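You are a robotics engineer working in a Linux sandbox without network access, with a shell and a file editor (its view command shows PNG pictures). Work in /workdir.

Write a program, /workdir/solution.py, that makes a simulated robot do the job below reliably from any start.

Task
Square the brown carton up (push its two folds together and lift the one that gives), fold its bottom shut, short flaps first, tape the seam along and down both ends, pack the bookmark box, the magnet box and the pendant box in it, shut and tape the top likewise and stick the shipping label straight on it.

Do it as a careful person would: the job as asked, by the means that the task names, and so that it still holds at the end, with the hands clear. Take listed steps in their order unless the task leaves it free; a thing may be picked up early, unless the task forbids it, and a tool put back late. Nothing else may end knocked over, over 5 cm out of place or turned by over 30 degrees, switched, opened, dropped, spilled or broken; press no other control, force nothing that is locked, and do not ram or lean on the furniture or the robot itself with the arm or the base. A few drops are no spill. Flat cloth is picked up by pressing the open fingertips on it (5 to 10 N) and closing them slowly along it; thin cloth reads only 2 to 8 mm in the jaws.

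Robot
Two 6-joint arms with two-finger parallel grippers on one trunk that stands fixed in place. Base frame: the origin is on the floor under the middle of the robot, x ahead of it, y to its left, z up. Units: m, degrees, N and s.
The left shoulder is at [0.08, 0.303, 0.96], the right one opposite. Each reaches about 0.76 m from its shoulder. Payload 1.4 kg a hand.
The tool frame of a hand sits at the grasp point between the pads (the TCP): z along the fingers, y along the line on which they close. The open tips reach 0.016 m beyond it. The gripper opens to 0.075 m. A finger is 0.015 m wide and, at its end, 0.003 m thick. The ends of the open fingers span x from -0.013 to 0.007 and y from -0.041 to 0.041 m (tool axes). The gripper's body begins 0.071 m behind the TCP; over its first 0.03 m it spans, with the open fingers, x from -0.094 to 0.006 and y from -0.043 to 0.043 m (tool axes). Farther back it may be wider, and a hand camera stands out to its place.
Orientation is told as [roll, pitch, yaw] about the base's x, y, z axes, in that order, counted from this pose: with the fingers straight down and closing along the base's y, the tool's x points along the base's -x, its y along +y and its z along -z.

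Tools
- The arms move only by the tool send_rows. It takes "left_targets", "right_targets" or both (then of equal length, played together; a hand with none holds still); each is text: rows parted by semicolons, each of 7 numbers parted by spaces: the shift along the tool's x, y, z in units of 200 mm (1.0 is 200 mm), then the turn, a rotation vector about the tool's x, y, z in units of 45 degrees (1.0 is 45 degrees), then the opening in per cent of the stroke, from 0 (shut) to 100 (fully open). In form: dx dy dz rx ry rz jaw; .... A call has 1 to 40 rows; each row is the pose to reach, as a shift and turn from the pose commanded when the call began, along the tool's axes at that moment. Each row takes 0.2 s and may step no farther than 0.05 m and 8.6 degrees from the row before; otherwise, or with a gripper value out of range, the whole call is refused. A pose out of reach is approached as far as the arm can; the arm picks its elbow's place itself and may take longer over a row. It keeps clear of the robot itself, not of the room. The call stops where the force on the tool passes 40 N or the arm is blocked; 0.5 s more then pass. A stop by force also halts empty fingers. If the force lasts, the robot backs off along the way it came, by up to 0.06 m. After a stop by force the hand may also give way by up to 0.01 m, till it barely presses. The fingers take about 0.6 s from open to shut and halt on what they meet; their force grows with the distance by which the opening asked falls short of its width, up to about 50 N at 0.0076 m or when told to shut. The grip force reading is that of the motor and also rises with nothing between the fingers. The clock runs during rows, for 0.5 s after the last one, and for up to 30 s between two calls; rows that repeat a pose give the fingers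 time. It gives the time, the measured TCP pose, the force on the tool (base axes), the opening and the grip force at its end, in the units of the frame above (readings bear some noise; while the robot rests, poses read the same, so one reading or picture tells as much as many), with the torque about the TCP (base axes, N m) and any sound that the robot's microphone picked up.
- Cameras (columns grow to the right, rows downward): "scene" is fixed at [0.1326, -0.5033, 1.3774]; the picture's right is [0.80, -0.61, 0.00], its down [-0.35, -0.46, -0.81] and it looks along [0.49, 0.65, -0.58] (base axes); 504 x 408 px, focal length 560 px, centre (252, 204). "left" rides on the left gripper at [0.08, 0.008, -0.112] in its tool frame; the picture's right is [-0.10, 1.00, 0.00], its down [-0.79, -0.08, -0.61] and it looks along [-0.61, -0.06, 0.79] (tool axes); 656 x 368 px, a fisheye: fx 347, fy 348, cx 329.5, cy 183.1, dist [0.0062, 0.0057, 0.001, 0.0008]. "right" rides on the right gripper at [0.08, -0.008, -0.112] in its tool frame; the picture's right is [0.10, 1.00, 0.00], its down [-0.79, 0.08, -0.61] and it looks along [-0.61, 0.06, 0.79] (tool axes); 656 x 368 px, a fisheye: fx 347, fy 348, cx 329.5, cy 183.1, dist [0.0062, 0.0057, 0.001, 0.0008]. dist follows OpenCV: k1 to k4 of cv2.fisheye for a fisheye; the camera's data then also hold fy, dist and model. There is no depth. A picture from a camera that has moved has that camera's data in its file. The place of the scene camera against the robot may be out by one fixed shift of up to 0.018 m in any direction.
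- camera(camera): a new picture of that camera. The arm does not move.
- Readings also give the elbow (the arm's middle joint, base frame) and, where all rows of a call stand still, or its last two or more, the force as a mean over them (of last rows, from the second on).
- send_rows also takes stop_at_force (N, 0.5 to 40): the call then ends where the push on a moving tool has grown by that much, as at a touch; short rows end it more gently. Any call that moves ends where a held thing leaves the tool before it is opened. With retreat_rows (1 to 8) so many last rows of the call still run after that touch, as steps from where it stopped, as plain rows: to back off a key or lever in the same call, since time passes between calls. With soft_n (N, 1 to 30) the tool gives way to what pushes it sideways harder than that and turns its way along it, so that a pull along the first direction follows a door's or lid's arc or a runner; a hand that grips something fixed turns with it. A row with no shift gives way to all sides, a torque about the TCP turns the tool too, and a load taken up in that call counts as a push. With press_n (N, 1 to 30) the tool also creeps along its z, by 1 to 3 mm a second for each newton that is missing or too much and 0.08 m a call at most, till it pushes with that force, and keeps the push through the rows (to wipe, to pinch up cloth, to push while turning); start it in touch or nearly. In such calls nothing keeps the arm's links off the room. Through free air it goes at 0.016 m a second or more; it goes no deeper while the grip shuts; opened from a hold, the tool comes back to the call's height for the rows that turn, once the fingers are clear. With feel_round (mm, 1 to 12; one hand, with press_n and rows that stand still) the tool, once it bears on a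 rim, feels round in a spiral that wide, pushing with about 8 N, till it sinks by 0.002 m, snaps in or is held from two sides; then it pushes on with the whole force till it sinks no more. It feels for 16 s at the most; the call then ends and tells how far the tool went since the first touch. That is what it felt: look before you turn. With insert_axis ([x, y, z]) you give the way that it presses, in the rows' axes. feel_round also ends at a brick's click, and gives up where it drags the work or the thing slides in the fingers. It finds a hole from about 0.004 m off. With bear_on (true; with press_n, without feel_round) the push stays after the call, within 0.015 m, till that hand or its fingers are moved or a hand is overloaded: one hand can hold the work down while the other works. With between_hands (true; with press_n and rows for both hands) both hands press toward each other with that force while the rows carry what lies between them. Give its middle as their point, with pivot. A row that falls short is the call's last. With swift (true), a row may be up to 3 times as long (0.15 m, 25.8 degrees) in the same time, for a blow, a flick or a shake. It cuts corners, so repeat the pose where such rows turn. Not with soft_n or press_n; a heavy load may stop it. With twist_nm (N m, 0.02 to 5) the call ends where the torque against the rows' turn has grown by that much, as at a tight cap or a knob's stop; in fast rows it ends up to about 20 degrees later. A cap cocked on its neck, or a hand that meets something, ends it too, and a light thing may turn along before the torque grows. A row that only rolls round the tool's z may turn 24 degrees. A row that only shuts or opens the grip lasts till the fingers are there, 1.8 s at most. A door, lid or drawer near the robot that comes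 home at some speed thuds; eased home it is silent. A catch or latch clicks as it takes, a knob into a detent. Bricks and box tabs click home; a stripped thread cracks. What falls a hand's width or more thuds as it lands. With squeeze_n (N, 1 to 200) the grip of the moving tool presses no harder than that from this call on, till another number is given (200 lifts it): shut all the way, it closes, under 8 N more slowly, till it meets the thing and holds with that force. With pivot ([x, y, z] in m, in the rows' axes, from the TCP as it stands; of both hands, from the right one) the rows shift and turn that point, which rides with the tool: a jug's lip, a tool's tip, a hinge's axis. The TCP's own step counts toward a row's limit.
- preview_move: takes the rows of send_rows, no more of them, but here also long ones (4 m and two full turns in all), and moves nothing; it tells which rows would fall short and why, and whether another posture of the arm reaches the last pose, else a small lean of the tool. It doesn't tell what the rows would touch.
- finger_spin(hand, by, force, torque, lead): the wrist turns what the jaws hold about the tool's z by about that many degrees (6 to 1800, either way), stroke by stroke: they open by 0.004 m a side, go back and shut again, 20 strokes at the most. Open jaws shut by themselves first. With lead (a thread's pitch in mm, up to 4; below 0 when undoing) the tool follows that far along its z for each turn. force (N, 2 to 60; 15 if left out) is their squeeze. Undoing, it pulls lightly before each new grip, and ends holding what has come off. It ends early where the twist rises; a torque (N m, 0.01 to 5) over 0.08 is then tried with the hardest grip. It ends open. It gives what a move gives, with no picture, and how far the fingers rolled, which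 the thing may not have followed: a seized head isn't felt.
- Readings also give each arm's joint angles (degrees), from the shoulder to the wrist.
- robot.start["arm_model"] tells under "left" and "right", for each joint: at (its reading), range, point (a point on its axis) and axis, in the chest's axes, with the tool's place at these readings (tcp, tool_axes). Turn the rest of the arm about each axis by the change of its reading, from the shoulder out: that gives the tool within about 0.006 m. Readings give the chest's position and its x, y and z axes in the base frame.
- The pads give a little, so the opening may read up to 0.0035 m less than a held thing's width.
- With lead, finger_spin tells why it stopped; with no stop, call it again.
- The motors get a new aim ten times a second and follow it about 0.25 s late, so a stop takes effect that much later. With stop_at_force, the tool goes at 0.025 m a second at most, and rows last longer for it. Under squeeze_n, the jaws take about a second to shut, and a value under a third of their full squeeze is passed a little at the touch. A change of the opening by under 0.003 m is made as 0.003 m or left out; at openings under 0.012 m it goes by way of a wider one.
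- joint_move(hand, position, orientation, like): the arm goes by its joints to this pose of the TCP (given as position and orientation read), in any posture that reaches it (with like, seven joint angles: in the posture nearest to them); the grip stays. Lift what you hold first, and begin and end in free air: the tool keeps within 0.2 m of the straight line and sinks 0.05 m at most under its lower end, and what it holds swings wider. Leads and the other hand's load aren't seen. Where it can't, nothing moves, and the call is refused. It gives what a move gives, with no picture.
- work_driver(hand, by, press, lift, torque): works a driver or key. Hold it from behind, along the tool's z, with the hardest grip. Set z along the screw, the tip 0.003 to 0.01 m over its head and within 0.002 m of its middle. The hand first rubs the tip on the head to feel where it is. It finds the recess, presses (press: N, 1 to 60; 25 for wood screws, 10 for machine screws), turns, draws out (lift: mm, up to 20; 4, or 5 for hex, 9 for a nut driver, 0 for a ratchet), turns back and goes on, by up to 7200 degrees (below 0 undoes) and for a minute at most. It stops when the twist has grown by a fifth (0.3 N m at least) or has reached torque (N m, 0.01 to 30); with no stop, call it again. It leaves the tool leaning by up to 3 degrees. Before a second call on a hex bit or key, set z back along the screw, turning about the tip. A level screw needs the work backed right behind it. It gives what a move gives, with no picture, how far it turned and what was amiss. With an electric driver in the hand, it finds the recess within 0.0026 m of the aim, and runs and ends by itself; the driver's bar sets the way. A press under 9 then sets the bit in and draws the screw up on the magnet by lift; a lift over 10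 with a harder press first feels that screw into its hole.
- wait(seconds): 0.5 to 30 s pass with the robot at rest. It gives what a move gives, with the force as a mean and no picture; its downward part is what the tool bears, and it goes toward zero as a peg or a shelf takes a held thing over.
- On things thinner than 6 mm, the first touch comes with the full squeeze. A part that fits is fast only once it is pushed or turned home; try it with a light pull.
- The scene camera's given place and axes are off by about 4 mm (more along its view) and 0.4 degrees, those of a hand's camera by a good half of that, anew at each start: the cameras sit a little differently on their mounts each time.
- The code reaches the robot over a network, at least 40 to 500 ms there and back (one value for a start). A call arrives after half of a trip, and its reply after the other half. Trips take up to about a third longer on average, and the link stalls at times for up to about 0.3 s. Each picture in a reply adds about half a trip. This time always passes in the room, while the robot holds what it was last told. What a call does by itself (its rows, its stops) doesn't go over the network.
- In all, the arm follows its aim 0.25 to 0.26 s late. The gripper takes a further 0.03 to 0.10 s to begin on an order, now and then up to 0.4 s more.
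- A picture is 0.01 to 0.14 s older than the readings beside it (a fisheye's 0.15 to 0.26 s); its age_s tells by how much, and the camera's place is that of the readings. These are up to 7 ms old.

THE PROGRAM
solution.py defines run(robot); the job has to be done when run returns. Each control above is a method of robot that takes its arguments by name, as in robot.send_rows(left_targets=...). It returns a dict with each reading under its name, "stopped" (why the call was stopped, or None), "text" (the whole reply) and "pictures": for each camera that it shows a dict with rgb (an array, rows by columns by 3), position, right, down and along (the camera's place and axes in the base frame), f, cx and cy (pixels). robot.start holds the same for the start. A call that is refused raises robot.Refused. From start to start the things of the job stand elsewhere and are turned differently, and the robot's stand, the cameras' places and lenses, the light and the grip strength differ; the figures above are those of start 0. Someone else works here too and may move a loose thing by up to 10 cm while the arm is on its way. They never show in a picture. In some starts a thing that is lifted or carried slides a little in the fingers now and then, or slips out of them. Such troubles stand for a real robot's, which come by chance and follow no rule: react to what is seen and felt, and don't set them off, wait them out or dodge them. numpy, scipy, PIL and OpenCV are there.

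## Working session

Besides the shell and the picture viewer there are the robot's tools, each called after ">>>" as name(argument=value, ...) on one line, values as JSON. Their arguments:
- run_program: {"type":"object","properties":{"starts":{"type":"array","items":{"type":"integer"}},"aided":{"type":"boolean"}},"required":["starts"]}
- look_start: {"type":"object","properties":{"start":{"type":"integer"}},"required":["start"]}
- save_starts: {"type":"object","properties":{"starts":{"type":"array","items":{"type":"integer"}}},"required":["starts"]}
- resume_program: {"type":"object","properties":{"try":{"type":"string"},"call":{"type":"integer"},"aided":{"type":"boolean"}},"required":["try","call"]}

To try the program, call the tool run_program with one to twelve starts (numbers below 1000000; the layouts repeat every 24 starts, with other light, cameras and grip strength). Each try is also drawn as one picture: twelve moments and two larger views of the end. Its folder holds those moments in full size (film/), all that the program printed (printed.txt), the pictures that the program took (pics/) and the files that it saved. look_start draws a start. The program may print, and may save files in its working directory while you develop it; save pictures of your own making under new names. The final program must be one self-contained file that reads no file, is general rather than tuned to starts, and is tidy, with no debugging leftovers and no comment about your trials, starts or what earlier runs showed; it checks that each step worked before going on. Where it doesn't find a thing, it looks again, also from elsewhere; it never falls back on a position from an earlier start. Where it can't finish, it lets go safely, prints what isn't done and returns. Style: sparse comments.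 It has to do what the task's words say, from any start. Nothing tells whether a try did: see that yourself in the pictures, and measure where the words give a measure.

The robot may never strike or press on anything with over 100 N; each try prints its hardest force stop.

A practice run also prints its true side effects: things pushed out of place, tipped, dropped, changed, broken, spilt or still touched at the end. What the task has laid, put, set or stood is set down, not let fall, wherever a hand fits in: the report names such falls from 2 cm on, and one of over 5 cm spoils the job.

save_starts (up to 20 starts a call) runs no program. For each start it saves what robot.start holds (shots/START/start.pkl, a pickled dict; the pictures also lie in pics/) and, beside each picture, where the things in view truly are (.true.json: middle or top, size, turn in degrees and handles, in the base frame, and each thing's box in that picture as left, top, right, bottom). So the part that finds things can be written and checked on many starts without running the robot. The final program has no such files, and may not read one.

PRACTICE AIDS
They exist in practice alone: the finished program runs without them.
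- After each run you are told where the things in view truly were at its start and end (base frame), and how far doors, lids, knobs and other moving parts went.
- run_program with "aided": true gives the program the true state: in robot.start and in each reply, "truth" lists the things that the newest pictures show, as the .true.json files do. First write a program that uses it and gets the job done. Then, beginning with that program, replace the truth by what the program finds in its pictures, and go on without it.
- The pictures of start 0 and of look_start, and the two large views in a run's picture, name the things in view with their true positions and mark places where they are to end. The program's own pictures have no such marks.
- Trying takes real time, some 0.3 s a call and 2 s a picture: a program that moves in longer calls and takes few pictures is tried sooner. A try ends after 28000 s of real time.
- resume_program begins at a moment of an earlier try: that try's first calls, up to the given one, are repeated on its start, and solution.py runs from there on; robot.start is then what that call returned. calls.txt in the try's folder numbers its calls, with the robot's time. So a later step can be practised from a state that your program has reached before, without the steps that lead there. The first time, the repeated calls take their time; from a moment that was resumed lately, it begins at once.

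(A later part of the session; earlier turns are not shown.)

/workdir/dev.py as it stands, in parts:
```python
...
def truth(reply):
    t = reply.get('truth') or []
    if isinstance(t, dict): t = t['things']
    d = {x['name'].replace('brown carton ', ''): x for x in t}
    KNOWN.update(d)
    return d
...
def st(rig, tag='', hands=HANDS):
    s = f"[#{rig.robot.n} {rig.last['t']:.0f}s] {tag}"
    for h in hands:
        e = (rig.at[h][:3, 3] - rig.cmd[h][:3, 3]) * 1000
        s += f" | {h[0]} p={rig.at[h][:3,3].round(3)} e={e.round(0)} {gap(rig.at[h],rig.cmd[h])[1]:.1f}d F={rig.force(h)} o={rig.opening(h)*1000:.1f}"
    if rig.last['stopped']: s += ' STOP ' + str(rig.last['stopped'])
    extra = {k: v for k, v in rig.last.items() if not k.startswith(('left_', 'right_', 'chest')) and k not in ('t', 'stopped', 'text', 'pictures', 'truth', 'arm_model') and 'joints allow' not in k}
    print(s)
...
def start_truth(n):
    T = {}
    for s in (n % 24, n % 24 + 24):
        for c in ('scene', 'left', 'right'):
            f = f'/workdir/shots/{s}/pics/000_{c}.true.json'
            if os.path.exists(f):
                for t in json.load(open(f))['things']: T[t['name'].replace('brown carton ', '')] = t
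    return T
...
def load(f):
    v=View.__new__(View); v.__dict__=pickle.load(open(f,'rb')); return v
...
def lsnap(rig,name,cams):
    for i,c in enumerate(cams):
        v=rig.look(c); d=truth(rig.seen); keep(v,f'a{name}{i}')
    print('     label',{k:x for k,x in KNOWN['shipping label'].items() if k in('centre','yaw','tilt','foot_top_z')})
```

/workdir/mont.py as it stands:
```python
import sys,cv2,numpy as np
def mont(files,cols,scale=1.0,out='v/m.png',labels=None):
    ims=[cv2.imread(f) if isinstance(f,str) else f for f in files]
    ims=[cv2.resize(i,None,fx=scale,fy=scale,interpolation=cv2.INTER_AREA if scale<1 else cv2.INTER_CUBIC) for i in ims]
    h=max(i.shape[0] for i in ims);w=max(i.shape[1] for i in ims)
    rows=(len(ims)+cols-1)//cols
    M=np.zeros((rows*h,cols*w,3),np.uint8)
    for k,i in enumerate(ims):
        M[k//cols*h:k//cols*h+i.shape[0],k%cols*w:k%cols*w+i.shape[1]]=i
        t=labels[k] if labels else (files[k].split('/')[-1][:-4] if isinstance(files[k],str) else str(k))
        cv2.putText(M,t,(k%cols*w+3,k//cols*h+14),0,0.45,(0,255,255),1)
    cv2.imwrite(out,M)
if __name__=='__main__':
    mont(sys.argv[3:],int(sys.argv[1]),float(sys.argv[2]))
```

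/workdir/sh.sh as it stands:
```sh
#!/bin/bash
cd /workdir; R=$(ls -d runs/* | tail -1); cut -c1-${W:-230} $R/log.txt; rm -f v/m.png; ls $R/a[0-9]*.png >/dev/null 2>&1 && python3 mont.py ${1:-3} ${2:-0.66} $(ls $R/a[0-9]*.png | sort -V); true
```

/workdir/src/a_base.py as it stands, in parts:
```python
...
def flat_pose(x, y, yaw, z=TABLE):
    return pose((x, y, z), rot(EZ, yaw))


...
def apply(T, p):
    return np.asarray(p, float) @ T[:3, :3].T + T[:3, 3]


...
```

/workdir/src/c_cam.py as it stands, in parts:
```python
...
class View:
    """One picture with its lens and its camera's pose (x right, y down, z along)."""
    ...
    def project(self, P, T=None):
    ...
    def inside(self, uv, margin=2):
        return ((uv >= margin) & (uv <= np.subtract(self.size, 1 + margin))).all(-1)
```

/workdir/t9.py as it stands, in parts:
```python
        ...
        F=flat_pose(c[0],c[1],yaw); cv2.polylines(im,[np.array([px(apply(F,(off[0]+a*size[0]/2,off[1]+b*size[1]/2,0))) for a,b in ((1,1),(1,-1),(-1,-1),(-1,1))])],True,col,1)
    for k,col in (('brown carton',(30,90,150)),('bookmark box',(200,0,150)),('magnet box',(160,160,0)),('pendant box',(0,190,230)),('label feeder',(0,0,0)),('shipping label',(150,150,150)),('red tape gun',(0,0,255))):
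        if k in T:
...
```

```bash
cd /workdir && W=230 ./sh.sh 3 0.75
```

```text
[ 0.4   -0.092  0.74 ] -68.00887008282287
(array([ 49.0249,  11.6825, 145.3143, -45.9448,  72.2006, -96.7106]), 21.289440698526477) (array([15.434 , 17.7366, 96.9583, 53.3867, 63.4717, -7.0816]), 34.613283730365254)
     label {'centre': [0.38, -0.105, 0.996], 'yaw': -158.0, 'tilt': 36, 'foot_top_z': [0.966, 1.027]}
     label {'centre': [0.381, -0.108, 0.952], 'yaw': -158.0, 'tilt': 36, 'foot_top_z': [0.921, 0.983]}
[#229 397s] low | l p=[ 0.352 -0.05   0.935] e=[ 0. -0.  1.] 0.7d F=[0.6 0.1 1.7] o=0.3
     label {'centre': [0.377, -0.103, 0.926], 'yaw': -158.0, 'tilt': 1, 'foot_top_z': [0.919, 0.934]}
[#231 399s] tug | l p=[ 0.349 -0.045  0.936] e=[-1. -1. -1.] 0.5d F=[ 1.9 -0.7 -1. ] o=0.3
     label {'centre': [0.374, -0.098, 0.927], 'yaw': -158.0, 'tilt': 2, 'foot_top_z': [0.919, 0.934]}
[#233 403s] press | l p=[ 0.349 -0.045  0.936] e=[-1. -1. -1.] 0.5d F=[ 1.  -0.9 -2.4] o=0.3 | r p=[ 0.377 -0.142  0.934] e=[-3.  2.  4.] 1.3d F=[-0.8 -1.7  9. ] o=0.0
     label {'centre': [0.374, -0.098, 0.926], 'yaw': -158.0, 'tilt': 2, 'foot_top_z': [0.919, 0.934]}
     label {'centre': [0.373, -0.098, 0.926], 'yaw': -158.0, 'tilt': 2, 'foot_top_z': [0.919, 0.933]}
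[#237 407s] out | l p=[ 0.339 -0.019  0.943] e=[-1. -0.  2.] 0.3d F=[ 1.3 -0.6 -0.8] o=8.7
     label {'centre': [0.373, -0.097, 0.92], 'yaw': -158.0, 'tilt': 2, 'foot_top_z': [0.919, 0.921]}
     label {'centre': [0.373, -0.097, 0.919], 'yaw': -158.0, 'tilt': 0, 'foot_top_z': [0.919, 0.919]}
```

View /workdir/v/m.png

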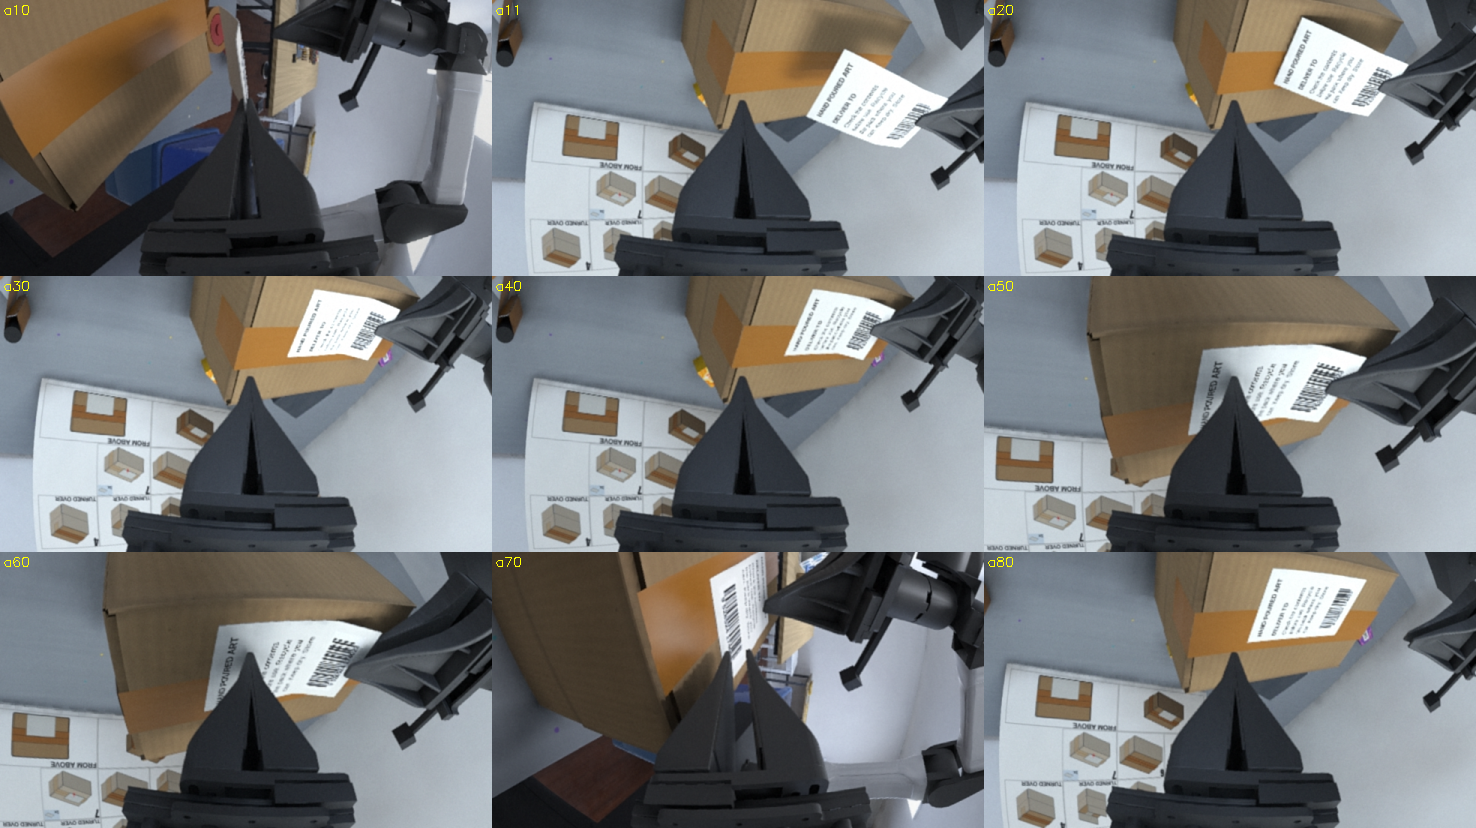

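```bash
cd /workdir
ls runs/035_start1 runs/043_start1; for r in 035 038 043; do echo "== $r"; cat runs/${r}_start1/solution.py 2>/dev/null | cut -c1-260; done; cut -c1-200 runs/027_start1/log.txt | head -50
```

```text
runs/035_start1:
a0.pkl
a0.png
a1.pkl
a1.png
a2.pkl
a2.png
a3.pkl
a3.png
calls.txt
film
film.png
log.txt
pics
printed.txt
solution.py
states.pkl
texts.txt

runs/043_start1:
a10.pkl
a10.png
a11.pkl
a11.png
a20.pkl
a20.png
a21.pkl
a21.png
a30.pkl
a30.png
a31.pkl
a31.png
a40.pkl
a40.png
a41.pkl
a41.png
calls.txt
film
film.png
log.txt
pics
printed.txt
solution.py
states.pkl
texts.txt
== 035
import sys; sys.path.insert(0,'/workdir')
from dev import *
def run(robot):
    rig=devrig(robot,1,('027_start1',44))
    K=kq(rig); C=level(K); K=pose(K[:3,3],C[:3,:3]); C1=flat_pose(0.41,-0.08,-65)
    H=apply(K,(0,-0.036,0.0)); F=5
    hg=lambda *a:hinge(*a,skew=9)
    for h in HANDS: go(rig,h,hg(C,h,H,30,0,0.025),[kblock(K)],0)
    rig.move(**{h:[hg(C,h,H,30,0,0.002),hg(C,h,H,30,F,0)] for h in HANDS},speed=0.04,hold=2); st(rig,'clamped')
    def way(*keys):
        P={h:[] for h in HANDS}
        for s,z,pitch in keys:
            D=blend(C,C1,s); p=H*(1-s)+C1[:3,3]*s; p[2]=TABLE+z
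            for h in HANDS: P[h].append(hg(D,h,p,pitch,F,0))
        print([room(h,*P[h]) for h in HANDS]); return P
    rig.move(**way((0,0.13,30),(0.1,0.17,30),(0.3,0.195,28),(0.5,0.2,25),(0.75,0.195,22),(1,0.19,20)),speed=0.06,hold=2); print('   ',kp(kq(rig,'a0')))
    rig.move(**way((1,0.174,20)),speed=0.03,hold=2); print('   ',kp(kq(rig,'a1')))
    rig.move(**way((1,0.162,20)),speed=0.03,hold=2); print('   ',kp(kq(rig,'a2'))); st(rig,'down')
    p=C1[:3,3]+EZ*0.162
    rig.move(**{h:[hg(C1,h,p,20,0,0.002),hg(C1,h,p,20,0,0.03),hg(C1,h,p+EZ*0.05,25,0,0.03)] for h in HANDS},speed=0.04); print('   ',kp(kq(rig,'a3')))
== 038
import sys; sys.path.insert(0,'/workdir')
from dev import *
def run(robot):
    rig=devrig(robot,1,('036_start1',73))
    C=flat_pose(0.404,-0.083,-64.5)
    for seq,hold in (((135,),30),((145,160),2),((160,175),10)):
        last=seq[-1]
        rig.move(**{h:[sflap(C,h,t,tilt=25 if hold==30 else 8,r=0.058,F=1 if hold==30 else 4) for t in seq] for h in HANDS},speed=0.04,hold=1); st(rig,str(last)); flaps(rig,f'a{last}')
        rig.wait(hold); flaps(rig)
        rig.move(**{h:[sflap(C,h,t,tilt=15,r=0.055) for t in range(last,50,-15)] for h in HANDS},speed=0.05,hold=1); flaps(rig); rig.wait(10); flaps(rig)
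        rig.move(**{h:[sflap(C,h,t,tilt=15,r=0.058,F=2) for t in (75,90,105,120,135)] for h in HANDS},speed=0.05)
== 043
import sys; sys.path.insert(0,'/workdir')
from dev import *
def run(robot):
    rig=devrig(robot,1,('041_start1',140))
    C=level(kframe(KNOWN)); u,v=C[:3,0],C[:3,1]; top=0.181; psi=heading(-u)
    B=[Block(shifted(C,EZ*0.09),(0.114,0.079,0.095))]
    for i in range(3):
        g=KNOWN['red tape gun']; take_gun(rig,flat_pose(*g['centre'][:2],g['yaw'],0.769),B); st(rig,'lifted')
        if rig.opening('right')>0.015: break
    T=gcmd(apply(C,(0.17,0,0.13)),psi,0)
    rig.move(right=joint_line('right',solve_arm('right',rig.cmd['right'])[0],solve_arm('right',T)[0])[:-1]+[T],hold=2); gst(rig,'ready')
    rig.move(left=lhold(C,-0.07,top,13),speed=0.04,hold=1); st(rig,'hold',['left']); flaps(rig)
    P=lambda a,z:apply(C,(a,0,z))
    def step(tag,poses,name,cams=('scene',)):
        rig.move(right=poses,speed=0.04,hold=2); gst(rig,tag); print('    ',apply(inv(C),apply(rig.at['right']@inv(HREV),ROLLER)).round(3),rig.force('left'))
        for i,c in enumerate(cams): flaps(rig,f'a{name}{i}',(c,))
    step('wall',[gcmd(P(0.1255,top-0.055),psi,0,-u*5)],1,('scene','left'))
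    step('up',[gcmd(P(0.1255,top-0.0),psi,0,-u*5)],2,('scene','left'))
    step('corner',[gcmd(P(0.1135+0.012*cos(t),top+0.012*sin(t)),psi,0,-(u*cos(t)+EZ*sin(t))*(5+t/20)) for t in (30,60,90)]+[gcmd(P(0.09,top+0.012),psi,0,-EZ*10)],3,('scene','left'))
    step('top',[gcmd(P(0.02,top+0.012),psi,0,-EZ*10)],4,('scene','left'))
     l lW=92 rW=92 ([0.391, -0.101, 0.744], -99.0, 1)
     l lW=90 rW=90 ([0.391, -0.101, 0.742], -99.0, 0)
[#42 66s] over | r p=[ 0.383 -0.108  0.854] e=[-3. -9.  9.] 3.4d F=[-1.3 -3.2  3.6] o=0.0
     l lt=2 lW=135 rW=135 ([0.391, -0.097, 0.742], -100.0, 0)
    K (array([ 0.392, -0.094,  0.819]), 'u', array([-0.17, -0.99,  0.  ]), 'v', array([ 0.99, -0.17,  0.  ])) lW=92
   clamp left [16.5 26.  60.  -1. ]
   clamp right [14.5 40.  60.   1. ]
[#48 82s] clamped | l p=[0.418 0.038 0.833] e=[ 7.  9. -4.] 3.5d F=[0.1 7.  1.3] o=75.0 | r p=[ 0.365 -0.22   0.838] e=[ 4. -5. -2.] 2.3d F=[-1.4 -7.  -1.4] o=75.0
    K (array([ 0.392, -0.093,  0.819]), 'u', array([-0.19, -0.98,  0.  ]), 'v', array([ 0.98, -0.19, -0.  ])) lW=91
[#50 85s] carried | l p=[0.413 0.024 0.913] e=[ 2.  0. -1.] 1.0d F=[0.2 1.2 0.6] o=75.0 | r p=[ 0.366 -0.222  0.921] e=[-1. -1. -1.] 0.9d F=[-1.1  1.3  0.9] o=75.0
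    K (array([ 0.366, -0.113,  0.817]), 'u', array([-0.17, -0.98,  0.  ]), 'v', array([ 0.98, -0.17,  0.  ])) lW=99
[#52 88s] carried | l p=[0.403 0.025 0.876] e=[-3.  4.  6.] 2.1d F=[0.3 5.4 4.9] o=75.0 | r p=[ 0.385 -0.22   0.914] e=[18.  7. 38.] 12.8d F=[ 1.3 -1.3 19.1] o=74.5
    K (array([ 0.364, -0.112,  0.817]), 'u', array([-0.17, -0.99,  0.  ]), 'v', array([ 0.99, -0.17, -0.  ])) kt=12 lW=100
    K (array([ 0.364, -0.125,  0.82 ]), 'u', array([-0.17, -0.99,  0.  ]), 'v', array([ 0.99, -0.17, -0.02])) kt=14 lW=91
```

```bash
cd /workdir && for r in 026 025; do echo "== $r"; cut -c1-215 runs/${r}_start1/log.txt | head -36; done | head -48; echo; cat runs/036_start1/solution.py | tail -12 | cut -c1-250; tail -8 runs/044_start1/solution.py | cut -c1-250; cut -c1-200 runs/035_start1/log.txt; cut -c1-200 runs/040_start1/log.txt
```

```text
== 026
   !#37 {"right joints allow a turn about the tool's z of": [60.0, -180.0]}
     l lW=92 rW=92 ([0.391, -0.101, 0.744], -100.0, 1)
   !#39 {"left joints allow a turn about the tool's z of": [130.0, -110.0]}
     l lW=90 rW=90 
   !#41 {'right hand out of reach, approached as far as the arm can': 'row 7 (row 7: joint 4 at its end (1 is at the shoulder); short by 0.01 m and 0.0 degrees)', "right joints allow a turn about the tool's z of": [
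[#42 65s] over | r p=[ 0.382 -0.134  0.871] e=[ -8. -36.  26.] 1.6d F=[-1.6 -1.2  1.5] o=0.0
     l lW=122 rW=122 ([0.391, -0.094, 0.742], -100.0, 0)
   !#44 {"right joints allow a turn about the tool's z of": [70.0, -170.0]}
    K (array([ 0.387, -0.1  ,  0.816]), 'u', array([-0.19, -0.98, -0.  ]), 'v', array([ 0.98, -0.19,  0.  ])) lW=75
== 025
    l 1 -2.0 -0.7 -1.0
    r 1 0.3 -0.7 0.7
    l 2 -2.6 -0.2 -0.2
    r 2 -1.1 -1.1 0.8
    l 3 -3.9 -0.6 -0.4
    r 3 -2.0 -0.9 0.1
    l 4 -3.9 0.4 -0.3
    r 4 -3.2 -1.2 0.2
    l 5 -5.2 0.1 -1.2
    r 5 -5.0 -2.0 0.3
    l 6 -5.6 0.7 4.9
    r 6 -5.6 -1.6 1.1
    l 7 -5.8 1.5 9.9
    r 7 -5.8 -0.8 2.5
    r 8 -6.0 -0.0 5.1
    r 9 -6.0 1.0 3.8
    r 10 -6.1 1.9 8.2
[#14 17s] table | l p=[0.342 0.056 0.754] e=[-1.  1.  1.] 0.5d F=[-3.9  5.8 10.9] o=0.0 | r p=[ 0.394 -0.358  0.754] e=[-0. -0.  4.] 0.2d F=[-2.8 -1.6  9.1] o=0.0 
{'left': (np.float64(-0.005790691394980119), np.float64(-0.007000000000000006)), 'right': (np.float64(-0.006115948696762352), np.float64(-0.010000000000000009))}
e -9.655392262386542e-06
e 0.00029336495904119797
[#17 21s] (2, 0) | l p=[0.342 0.056 0.754] e=[-1.  1.  1.] 0.4d F=[-1.1  3.3  7.3] o=0.0 | r p=[ 0.391 -0.333  0.76 ] e=[ 0. -1.  0.] 0.5d F=[ 1.2 -1.1 -1.2] o=0.0 
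     l lW=2 rW=2 ([0.358, -0.066, 0.742], -82.0, 0)
[#19 23s] (2, 6) | l p=[0.342 0.054 0.755] e=[ -8.  17. -11.] 5.3d F=[-4.6 10.5  7.3] o=0.0 | r p=[ 0.388 -0.331  0.761] e=[  7. -16.  -4.] 5.0d F=[ 0.8 -4.7  0. ] o=0.0 
     l lW=2 rW=2 ([0.357, -0.065, 0.742], -83.0, 0)
[#21 25s] (8, 8) | l p=[0.342 0.054 0.756] e=[-10.  22. -16.] 6.8d F=[-2.5  9.8  6. ] o=0.0 | r p=[ 0.389 -0.33   0.776] e=[ 12. -21.  -5.] 6.9d F=[ 2.  -8.2 -0.4] o=0.0 
     l lW=2 rW=2 ([0.358, -0.065, 0.746], -82.0, 2)
[#23 27s] (8, 11) | l p=[0.342 0.053 0.756] e=[-12.  30. -22.] 9.3d F=[-5.8 14.8  8.2] o=0.0 | r p=[ 0.388 -0.329  0.776] e=[ 15. -28.  -8.] 9.2d F=[ -0.3 -10.7   0.5] o=0.0 
     l lW=2 rW=2 ([0.357, -0.065, 0.746], -83.0, 2)
[#25 28s] (8, 14) | l p=[0.343 0.051 0.757] e=[-14.  36. -29.] 11.5d F=[-3.3 13.9  2.1] o=0.0 | r p=[ 0.388 -0.329  0.776] e=[ 20. -36. -11.] 11.9d F=[  0.6 -11.7   0. ] o=0.0 
     l lW=2 rW=2 ([0.359, -0.066, 0.746], -83.0, 2)
[#27 30s] (8, 17) | l p=[0.344 0.05  0.757] e=[-15.  43. -36.] 13.8d F=[-4.  16.2  2. ] o=0.0 | r p=[ 0.388 -0.329  0.776] e=[ 24. -43. -15.] 14.7d F=[  1.4 -14.6   0.8] o=0.0 
     l lW=2 rW=2 ([0.358, -0.066, 0.746], -83.0, 2)
[#29 32s] (8, 20) | l p=[0.344 0.049 0.758] e=[-16.  50. -44.] 16.2d F=[-3.2 20.1  3.7] o=0.0 | r p=[ 0.388 -0.328  0.776] e=[ 28. -50. -18.] 17.3d F=[  0.9 -18.3   0.9] o=0.0 
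     l lW=2 rW=2 ([0.359, -0.067, 0.746], -83.0, 2)
[#31 34s] (8, 25) | l p=[0.344 0.048 0.758] e=[-18.  60. -57.] 20.2d F=[-2.4 22.5  0. ] o=0.0 | r p=[ 0.385 -0.326  0.777] e=[ 33. -59. -25.] 21.4d F=[  3.1 -22.9   1. ] o=0.0 

    rig=devrig(robot,1,('035_start1',56))
    K=kframe(KNOWN); C=level(K)
    rig.move(**{h:[sflap(C,h,0,g=0.02),sflap(C,h,0,g=0.003)] for h in HANDS},speed=0.05,hold=1)
    i=0
    for seq in ((15,30),(45,60),(75,90),None,(60,75,90,105),(120,),(135,),None):
        if seq is None:
            rig.move(**{h:[sflap(C,h,t,tilt=25) for t in range(last,30,-15)] for h in HANDS},speed=0.05,hold=1); flaps(rig); rig.wait(5); flaps(rig,f'a{i}')
        else:
            last=seq[-1]
            print([room(h,sflap(C,h,last,tilt=25)) for h in HANDS])
            rig.move(**{h:[sflap(C,h,t,tilt=25,F=1) for t in seq] for h in HANDS},speed=0.05,hold=1); st(rig,str(last)); flaps(rig,f'a{i}')
        i+=1
    step('top',[gcmd(P(-0.04,top+0.01),psi,10,-EZ*9)],1)
    step('top',[gcmd(P(-0.09,top+0.01),psi,30,-EZ*8)],2)
    step('lean',[gcmd(P(-0.105,top+0.01),psi,55,-EZ*6)],3)
    step('corner',[gcmd(P(-0.1135-0.012*cos(t),top-0.003+0.012*sin(t)),psi,55,(u*cos(t)-EZ*sin(t))*(2+t/30)) for t in (90,60,30)],4)
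    step('corner',[gcmd(P(-0.1255,top-0.02),psi,55,u*1.5-EZ*1)],5)
    step('down',[gcmd(P(-0.1255,top-0.055),psi,55,u*1.5-EZ*1)],6)
    step('tilt',[gcmd(P(-0.1255,top-0.055),psi,35,u*1.5-EZ*1)],7)
    step('tilt',[gcmd(P(-0.135,top-0.06),psi,15,u*1.5-EZ*1)],8,('left','scene'))
[#48 76s] clamped | l p=[0.367 0.034 0.83 ] e=[ 1. 13. -7.] 3.8d F=[-0.3  5.4  1.8] o=0.0 | r p=[ 0.325 -0.207  0.83 ] e=[ -3. -11.  -6.] 4.2d F=[-2.8 -7.1  2.5] o=0.0
[49.25972640147742, 23.996490892582813]
    c=[ 0.403 -0.085  0.88 ] u=[ 0.42 -0.91 -0.02] v=[-0.04  0.   -1.  ] lW=87
[50.12480384034531, 32.516770812350245]
    c=[ 0.403 -0.085  0.866] u=[ 0.43 -0.9   0.  ] v=[-0.  0. -1.] lW=86
[50.12480384034714, 35.019435433026274]
    c=[ 0.407 -0.082  0.866] u=[ 0.43 -0.9   0.  ] v=[-0.  0. -1.] ft=-3 lW=86
[#54 84s] down | l p=[0.353 0.029 0.916] e=[ -8.  18. -11.] 5.4d F=[-2.8  5.8  2.4] o=0.0 | r p=[ 0.457 -0.193  0.924] e=[ 13. -10.   6.] 3.7d F=[  1.8 -11.   16.2] o=0.0
    c=[ 0.404 -0.082  0.866] u=[ 0.43 -0.9   0.  ] v=[-0.  0. -1.] lW=85
      a0 c=[ 0.4   -0.085  0.867] yaw=-68 uz=0.00 vz=-1.00 lb=87 lW=87 rb=85 
[#96] goal 9 F 3.0 [(11.0, -3), (9.0, 1)] [5.5 0.6 0.8] [-4.6 -2.7 -0.3]      a1 c=[ 0.397 -0.086  0.866] yaw=-68 uz=0.00 vz=-1.00 kb=6 fb=8 lb=86 lW=88 rb=85 
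[#98] goal 19 F 2.0 [(13.0, -4), (14.0, -2)] [5.3 2.7 1.5] [-4.9 -2.1 -0.5]      None c=[ 0.399 -0.086  0.866] yaw=-68 uz=0.00 vz=-1.00 kb=8 fb=12 lb=86 lW=88 rb=85 
[#100] goal 22 F 3.2 [(16.0, -4), (19.0, -3)] [6.6 1.8 2.7] [-4.2 -1.3  4.7]      None c=[ 0.399 -0.086  0.866] yaw=-68 uz=0.00 vz=-1.00 kb=10 fb=16 lb=86 lW=88 rb=85 
[#102] goal 26 F 4.3 [(20.0, -4), (23.0, -3)] [7.8 3.  4.5] [-6.5 -2.5  2.2]      a4 c=[ 0.399 -0.086  0.866] yaw=-68 uz=0.00 vz=-1.00 kb=13 fb=20 lb=86 lW=88 rb=85 
[#104] goal 30 F 5.3 [(23.0, -4), (27.0, -3)] [7.9 3.1 4.6] [-6.7 -1.4  3. ]      None c=[ 0.398 -0.086  0.866] yaw=-68 uz=0.00 vz=-1.00 kb=16 fb=25 lb=86 lW=88 rb=85 
[#106] goal 34 F 6.5 [(30.0, -5), (31.0, -4)] [10.4  2.3  4.8] [-6.3 -3.9  0.8]      None c=[ 0.397 -0.087  0.866] yaw=-68 uz=0.00 vz=-1.00 kb=21 fb=30 lb=86 lW=89 rb=85 
[#108] goal 40 F 7.1 [(38.0, -5), (37.0, -5)] [4.3 3.5 1.2] [-7.1 -3.3  2.9]      a7 c=[ 0.396 -0.087  0.866] yaw=-68 uz=0.00 vz=-1.00 kb=28 fb=37 lb=87 lW=89 rb=86 
[#110] goal 46 F 7.1 [(46.0, -5), (45.0, -6)] [7.4 0.9 5.4] [-4.1 -2.8  3.9]      None c=[ 0.396 -0.087  0.866] yaw=-68 uz=0.00 vz=-1.00 kb=39 fb=45 lb=87 lW=89 rb=86 
[#112] goal 54 F 6.7 [(56.0, -5), (54.0, -7)] [7.  0.  4.9] [-4.5 -2.5  3.6]      None c=[ 0.396 -0.088  0.866] yaw=-69 uz=0.00 vz=-1.00 kb=50 fb=54 lb=88 lW=89 rb=87 
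[#114] goal 64 F 5.8 [(66.0, -6), (64.0, -8)] [5.7 0.8 4.9] [-3.6 -1.4  5.3]      a10 c=[ 0.396 -0.088  0.866] yaw=-69 uz=0.00 vz=-1.00 kb=61 fb=63 lb=88 lW=89 rb=88 
[#116] goal 74 F 4.8 [(75.0, -7), (75.0, -8)] [3.6 0.9 5.5] [-2.7 -1.6  5.1]      None c=[ 0.396 -0.087  0.866] yaw=-68 uz=0.00 vz=-1.00 kb=72 fb=73 lb=89 lW=89 rb=89 
[#118] goal 84 F 3.8 [(84.0, -8), (87.0, -8)] [2.8 2.4 5. ] [-4.4 -2.1  3.6]      None c=[ 0.396 -0.087  0.866] yaw=-68 uz=0.00 vz=-1.00 kb=81 fb=84 lb=89 lW=89 rb=89 
[#120] goal 92 F 2.5 [(91.0, -3), (93.0, -6)] [ 0.2 -0.5  3.9] [-1.8 -1.5  4.7]      a13 c=[ 0.398 -0.087  0.866] yaw=-69 uz=0.00 vz=-1.00 kb=88 fb=90 lb=90 lW=89 rb=90 
```

```bash
cd /workdir && python3 - <<'E'
import cv2,numpy as np
rows=[]
for g in ((0,3,6,7,9,10),(12,14,16,19,22,23),(25,28,31,33,36,39)):
    rows.append(np.hstack([cv2.resize(cv2.imread(f'shots/{n}/pics/000_scene.png'),(310,251),interpolation=cv2.INTER_AREA) for n in g]))
    rows.append(np.hstack([cv2.resize(cv2.imread(f'shots/{n}/pics/000_{"left" if i%2 else "right"}.png'),(310,174),interpolation=cv2.INTER_AREA) for i,n in enumerate(g)]))
cv2.imwrite('v/m.png',np.vstack(rows))
E
```

```text
(no output)
```

View /workdir/v/m.png

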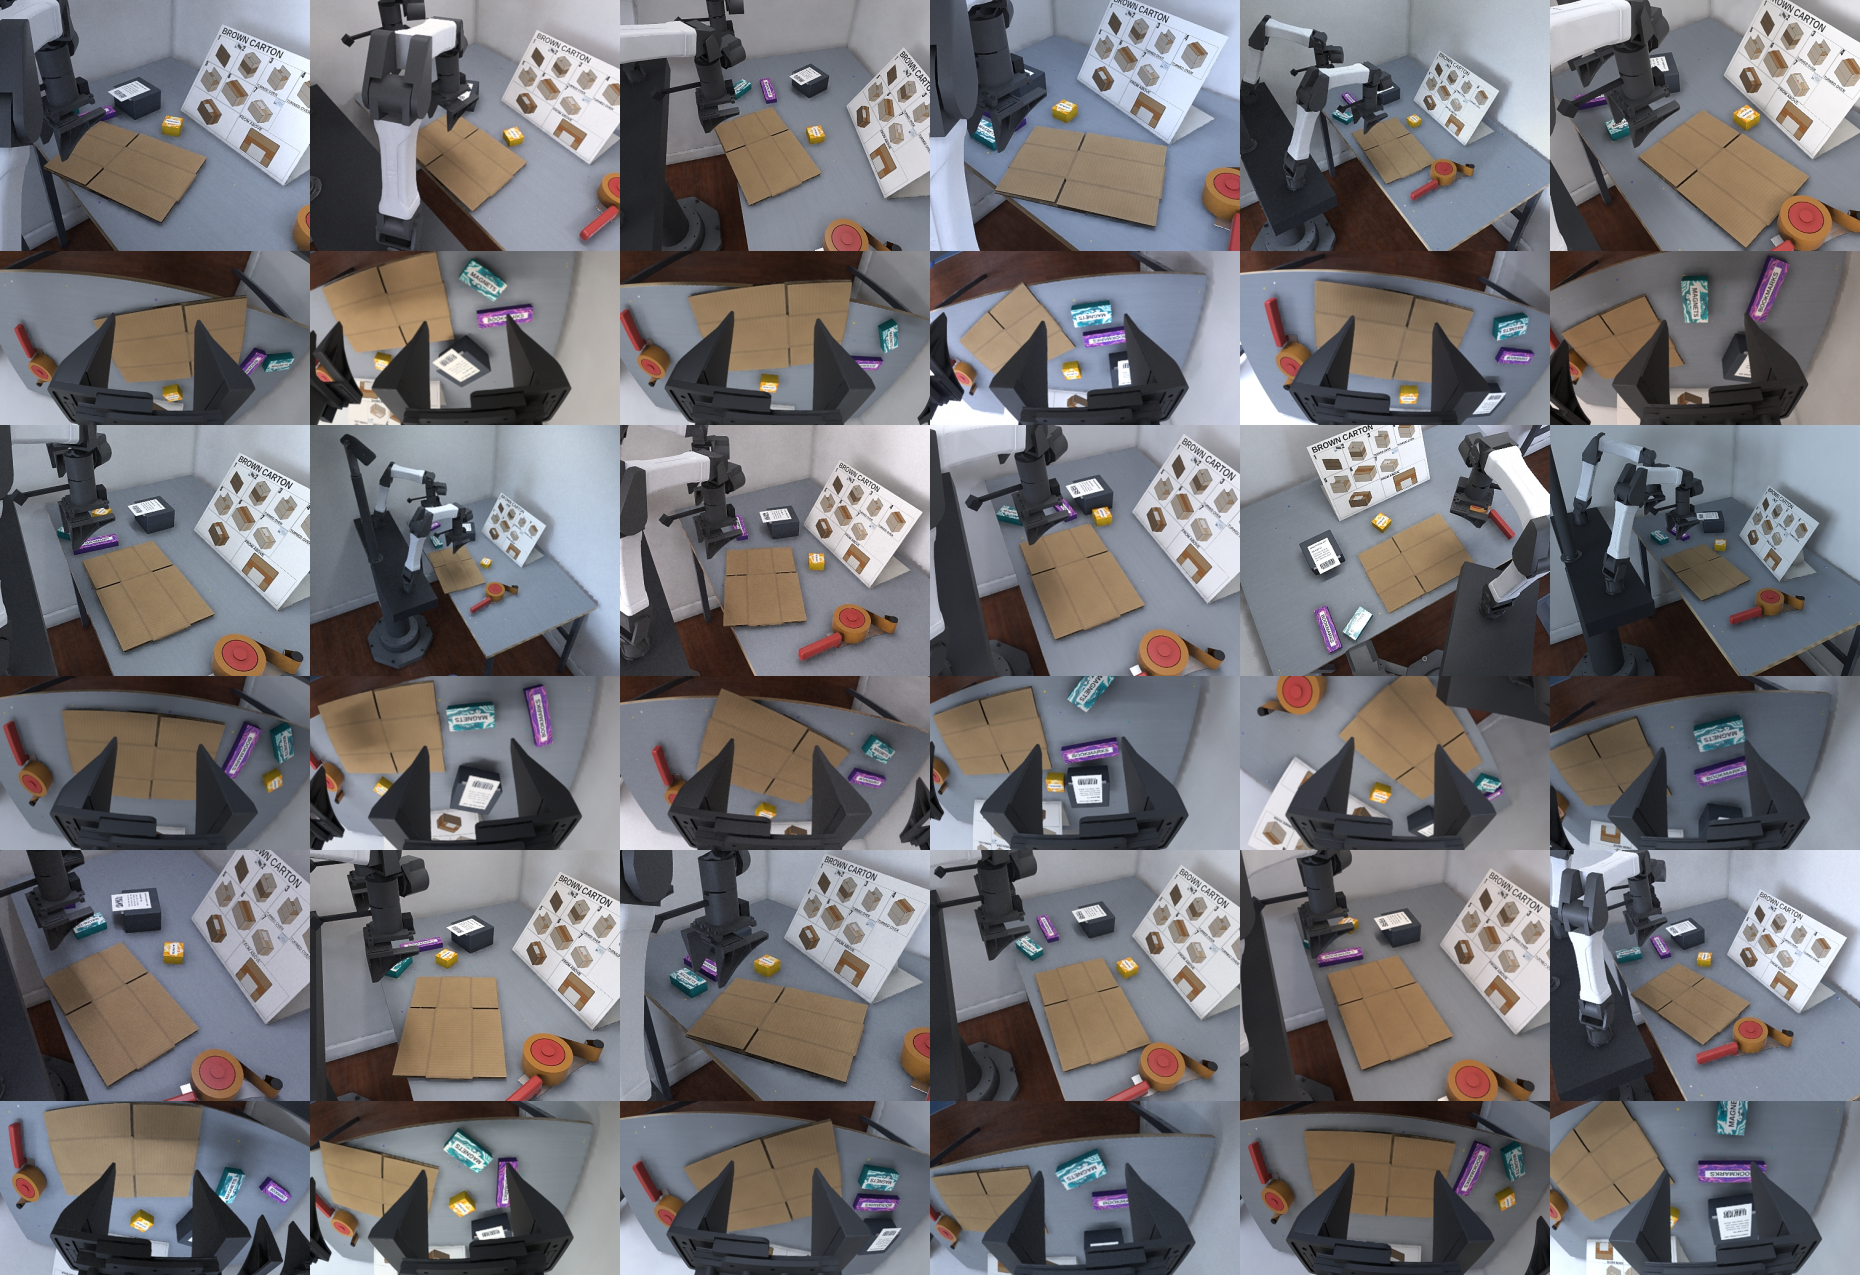

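```bash
cd /workdir && cat > t10.py <<'E'
from dev import *
import matplotlib; matplotlib.use('Agg'); import matplotlib.pyplot as plt
E
python3 -c "import matplotlib" 2>&1; cat > t10.py <<'E'
from dev import *
def tints(rgb):
    L=np.log(cv2.GaussianBlur(rgb.astype(np.float32),(0,0),0.7)+8)
    a,b,g=L[...,0]-L[...,1],L[...,2]-L[...,1],L.mean(-1)
    grey=(np.hypot(a,b)<0.22)&(g>np.percentile(g,35))
    return np.dstack([a-np.median(a[grey]),b-np.median(b[grey]),g-np.median(g[grey])]),(np.median(a[grey]),np.median(b[grey]),np.exp(np.median(g[grey])))
S={}; W=[]
for n in range(40):
    s=pickle.load(open(f'shots/{n}/start.pkl','rb')); T=start_truth(n)
    for cam in ('scene',):
        v=View(s['pictures'][cam]); F,w=tints(v.rgb); W.append(w)
        def add(k,P):
            uv=v.project(P); ok=v.inside(uv); uv=uv[ok].round().astype(int); S.setdefault(k,[]).append(F[uv[:,1],uv[:,0]])
        g=np.stack([*np.meshgrid(np.linspace(-.3,.3,12),np.linspace(-.3,.3,12)),np.zeros((12,12))],-1).reshape(-1,3)
        for k in ('bookmark box','magnet box','pendant box','shipping label'):
            if k in T: t=T[k]; add(k,apply(flat_pose(*t['centre'][:2],t['yaw'],t['foot_top_z'][1]),g*t['size']))
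        if 'brown carton' in T: t=T['brown carton']; add('carton',apply(flat_pose(*t['centre'][:2],t['yaw'],0.75),g*(0.37,0.25,0)+(0.075,0,0)))
        if 'red tape gun' in T:
            t=T['red tape gun']; G=flat_pose(*t['centre'][:2],t['yaw'],0.795); add('hub',apply(G,g*0.05+(0.037,0.0075,0))); add('roll',apply(G,np.array([(0.037+0.047*cos(a),0.0075+0.047*sin(a),0) for a in range(0,360,5)])))
        S.setdefault('all',[]).append(F[::12,::12].reshape(-1,3))
print(np.percentile(W,[0,50,100],axis=0))
im=np.full((800,1400,3),255,np.uint8)
col={'all':(200,200,200),'bookmark box':(200,0,150),'magnet box':(160,160,0),'pendant box':(0,220,230),'shipping label':(0,0,0),'carton':(30,90,150),'hub':(0,0,255),'roll':(0,140,255)}
for k in col:
    P=np.vstack(S[k])
    for a,b,g in P:
        cv2.circle(im,(int(400+a*280),int(330-b*250)),1,col[k],-1); cv2.circle(im,(int(1150+g*130),int(330-b*250)),1,col[k],-1)
for t in np.arange(-2,1.6,0.25):
    cv2.putText(im,'%.2f'%t,(0,int(330-t*250)),0,0.4,(0,0,0)); cv2.putText(im,'%.2f'%t,(int(390+t*280),790),0,0.4,(0,0,0)) if t>-1.4 else 0
for t in (-2,-1,0,1): cv2.putText(im,'|%d'%t,(int(1150+t*130),770),0,0.4,(0,0,0))
cv2.imwrite('v/m.png',im)
E
python3 t10.py
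```

```text
Traceback (most recent call last):
  File "<string>", line 1, in <module>
    import matplotlib
ModuleNotFoundError: No module named 'matplotlib'
[[ -0.1173  -0.1618 118.2802]
 [ -0.0192   0.051  156.2108]
 [  0.0199   0.1362 191.1692]]
```

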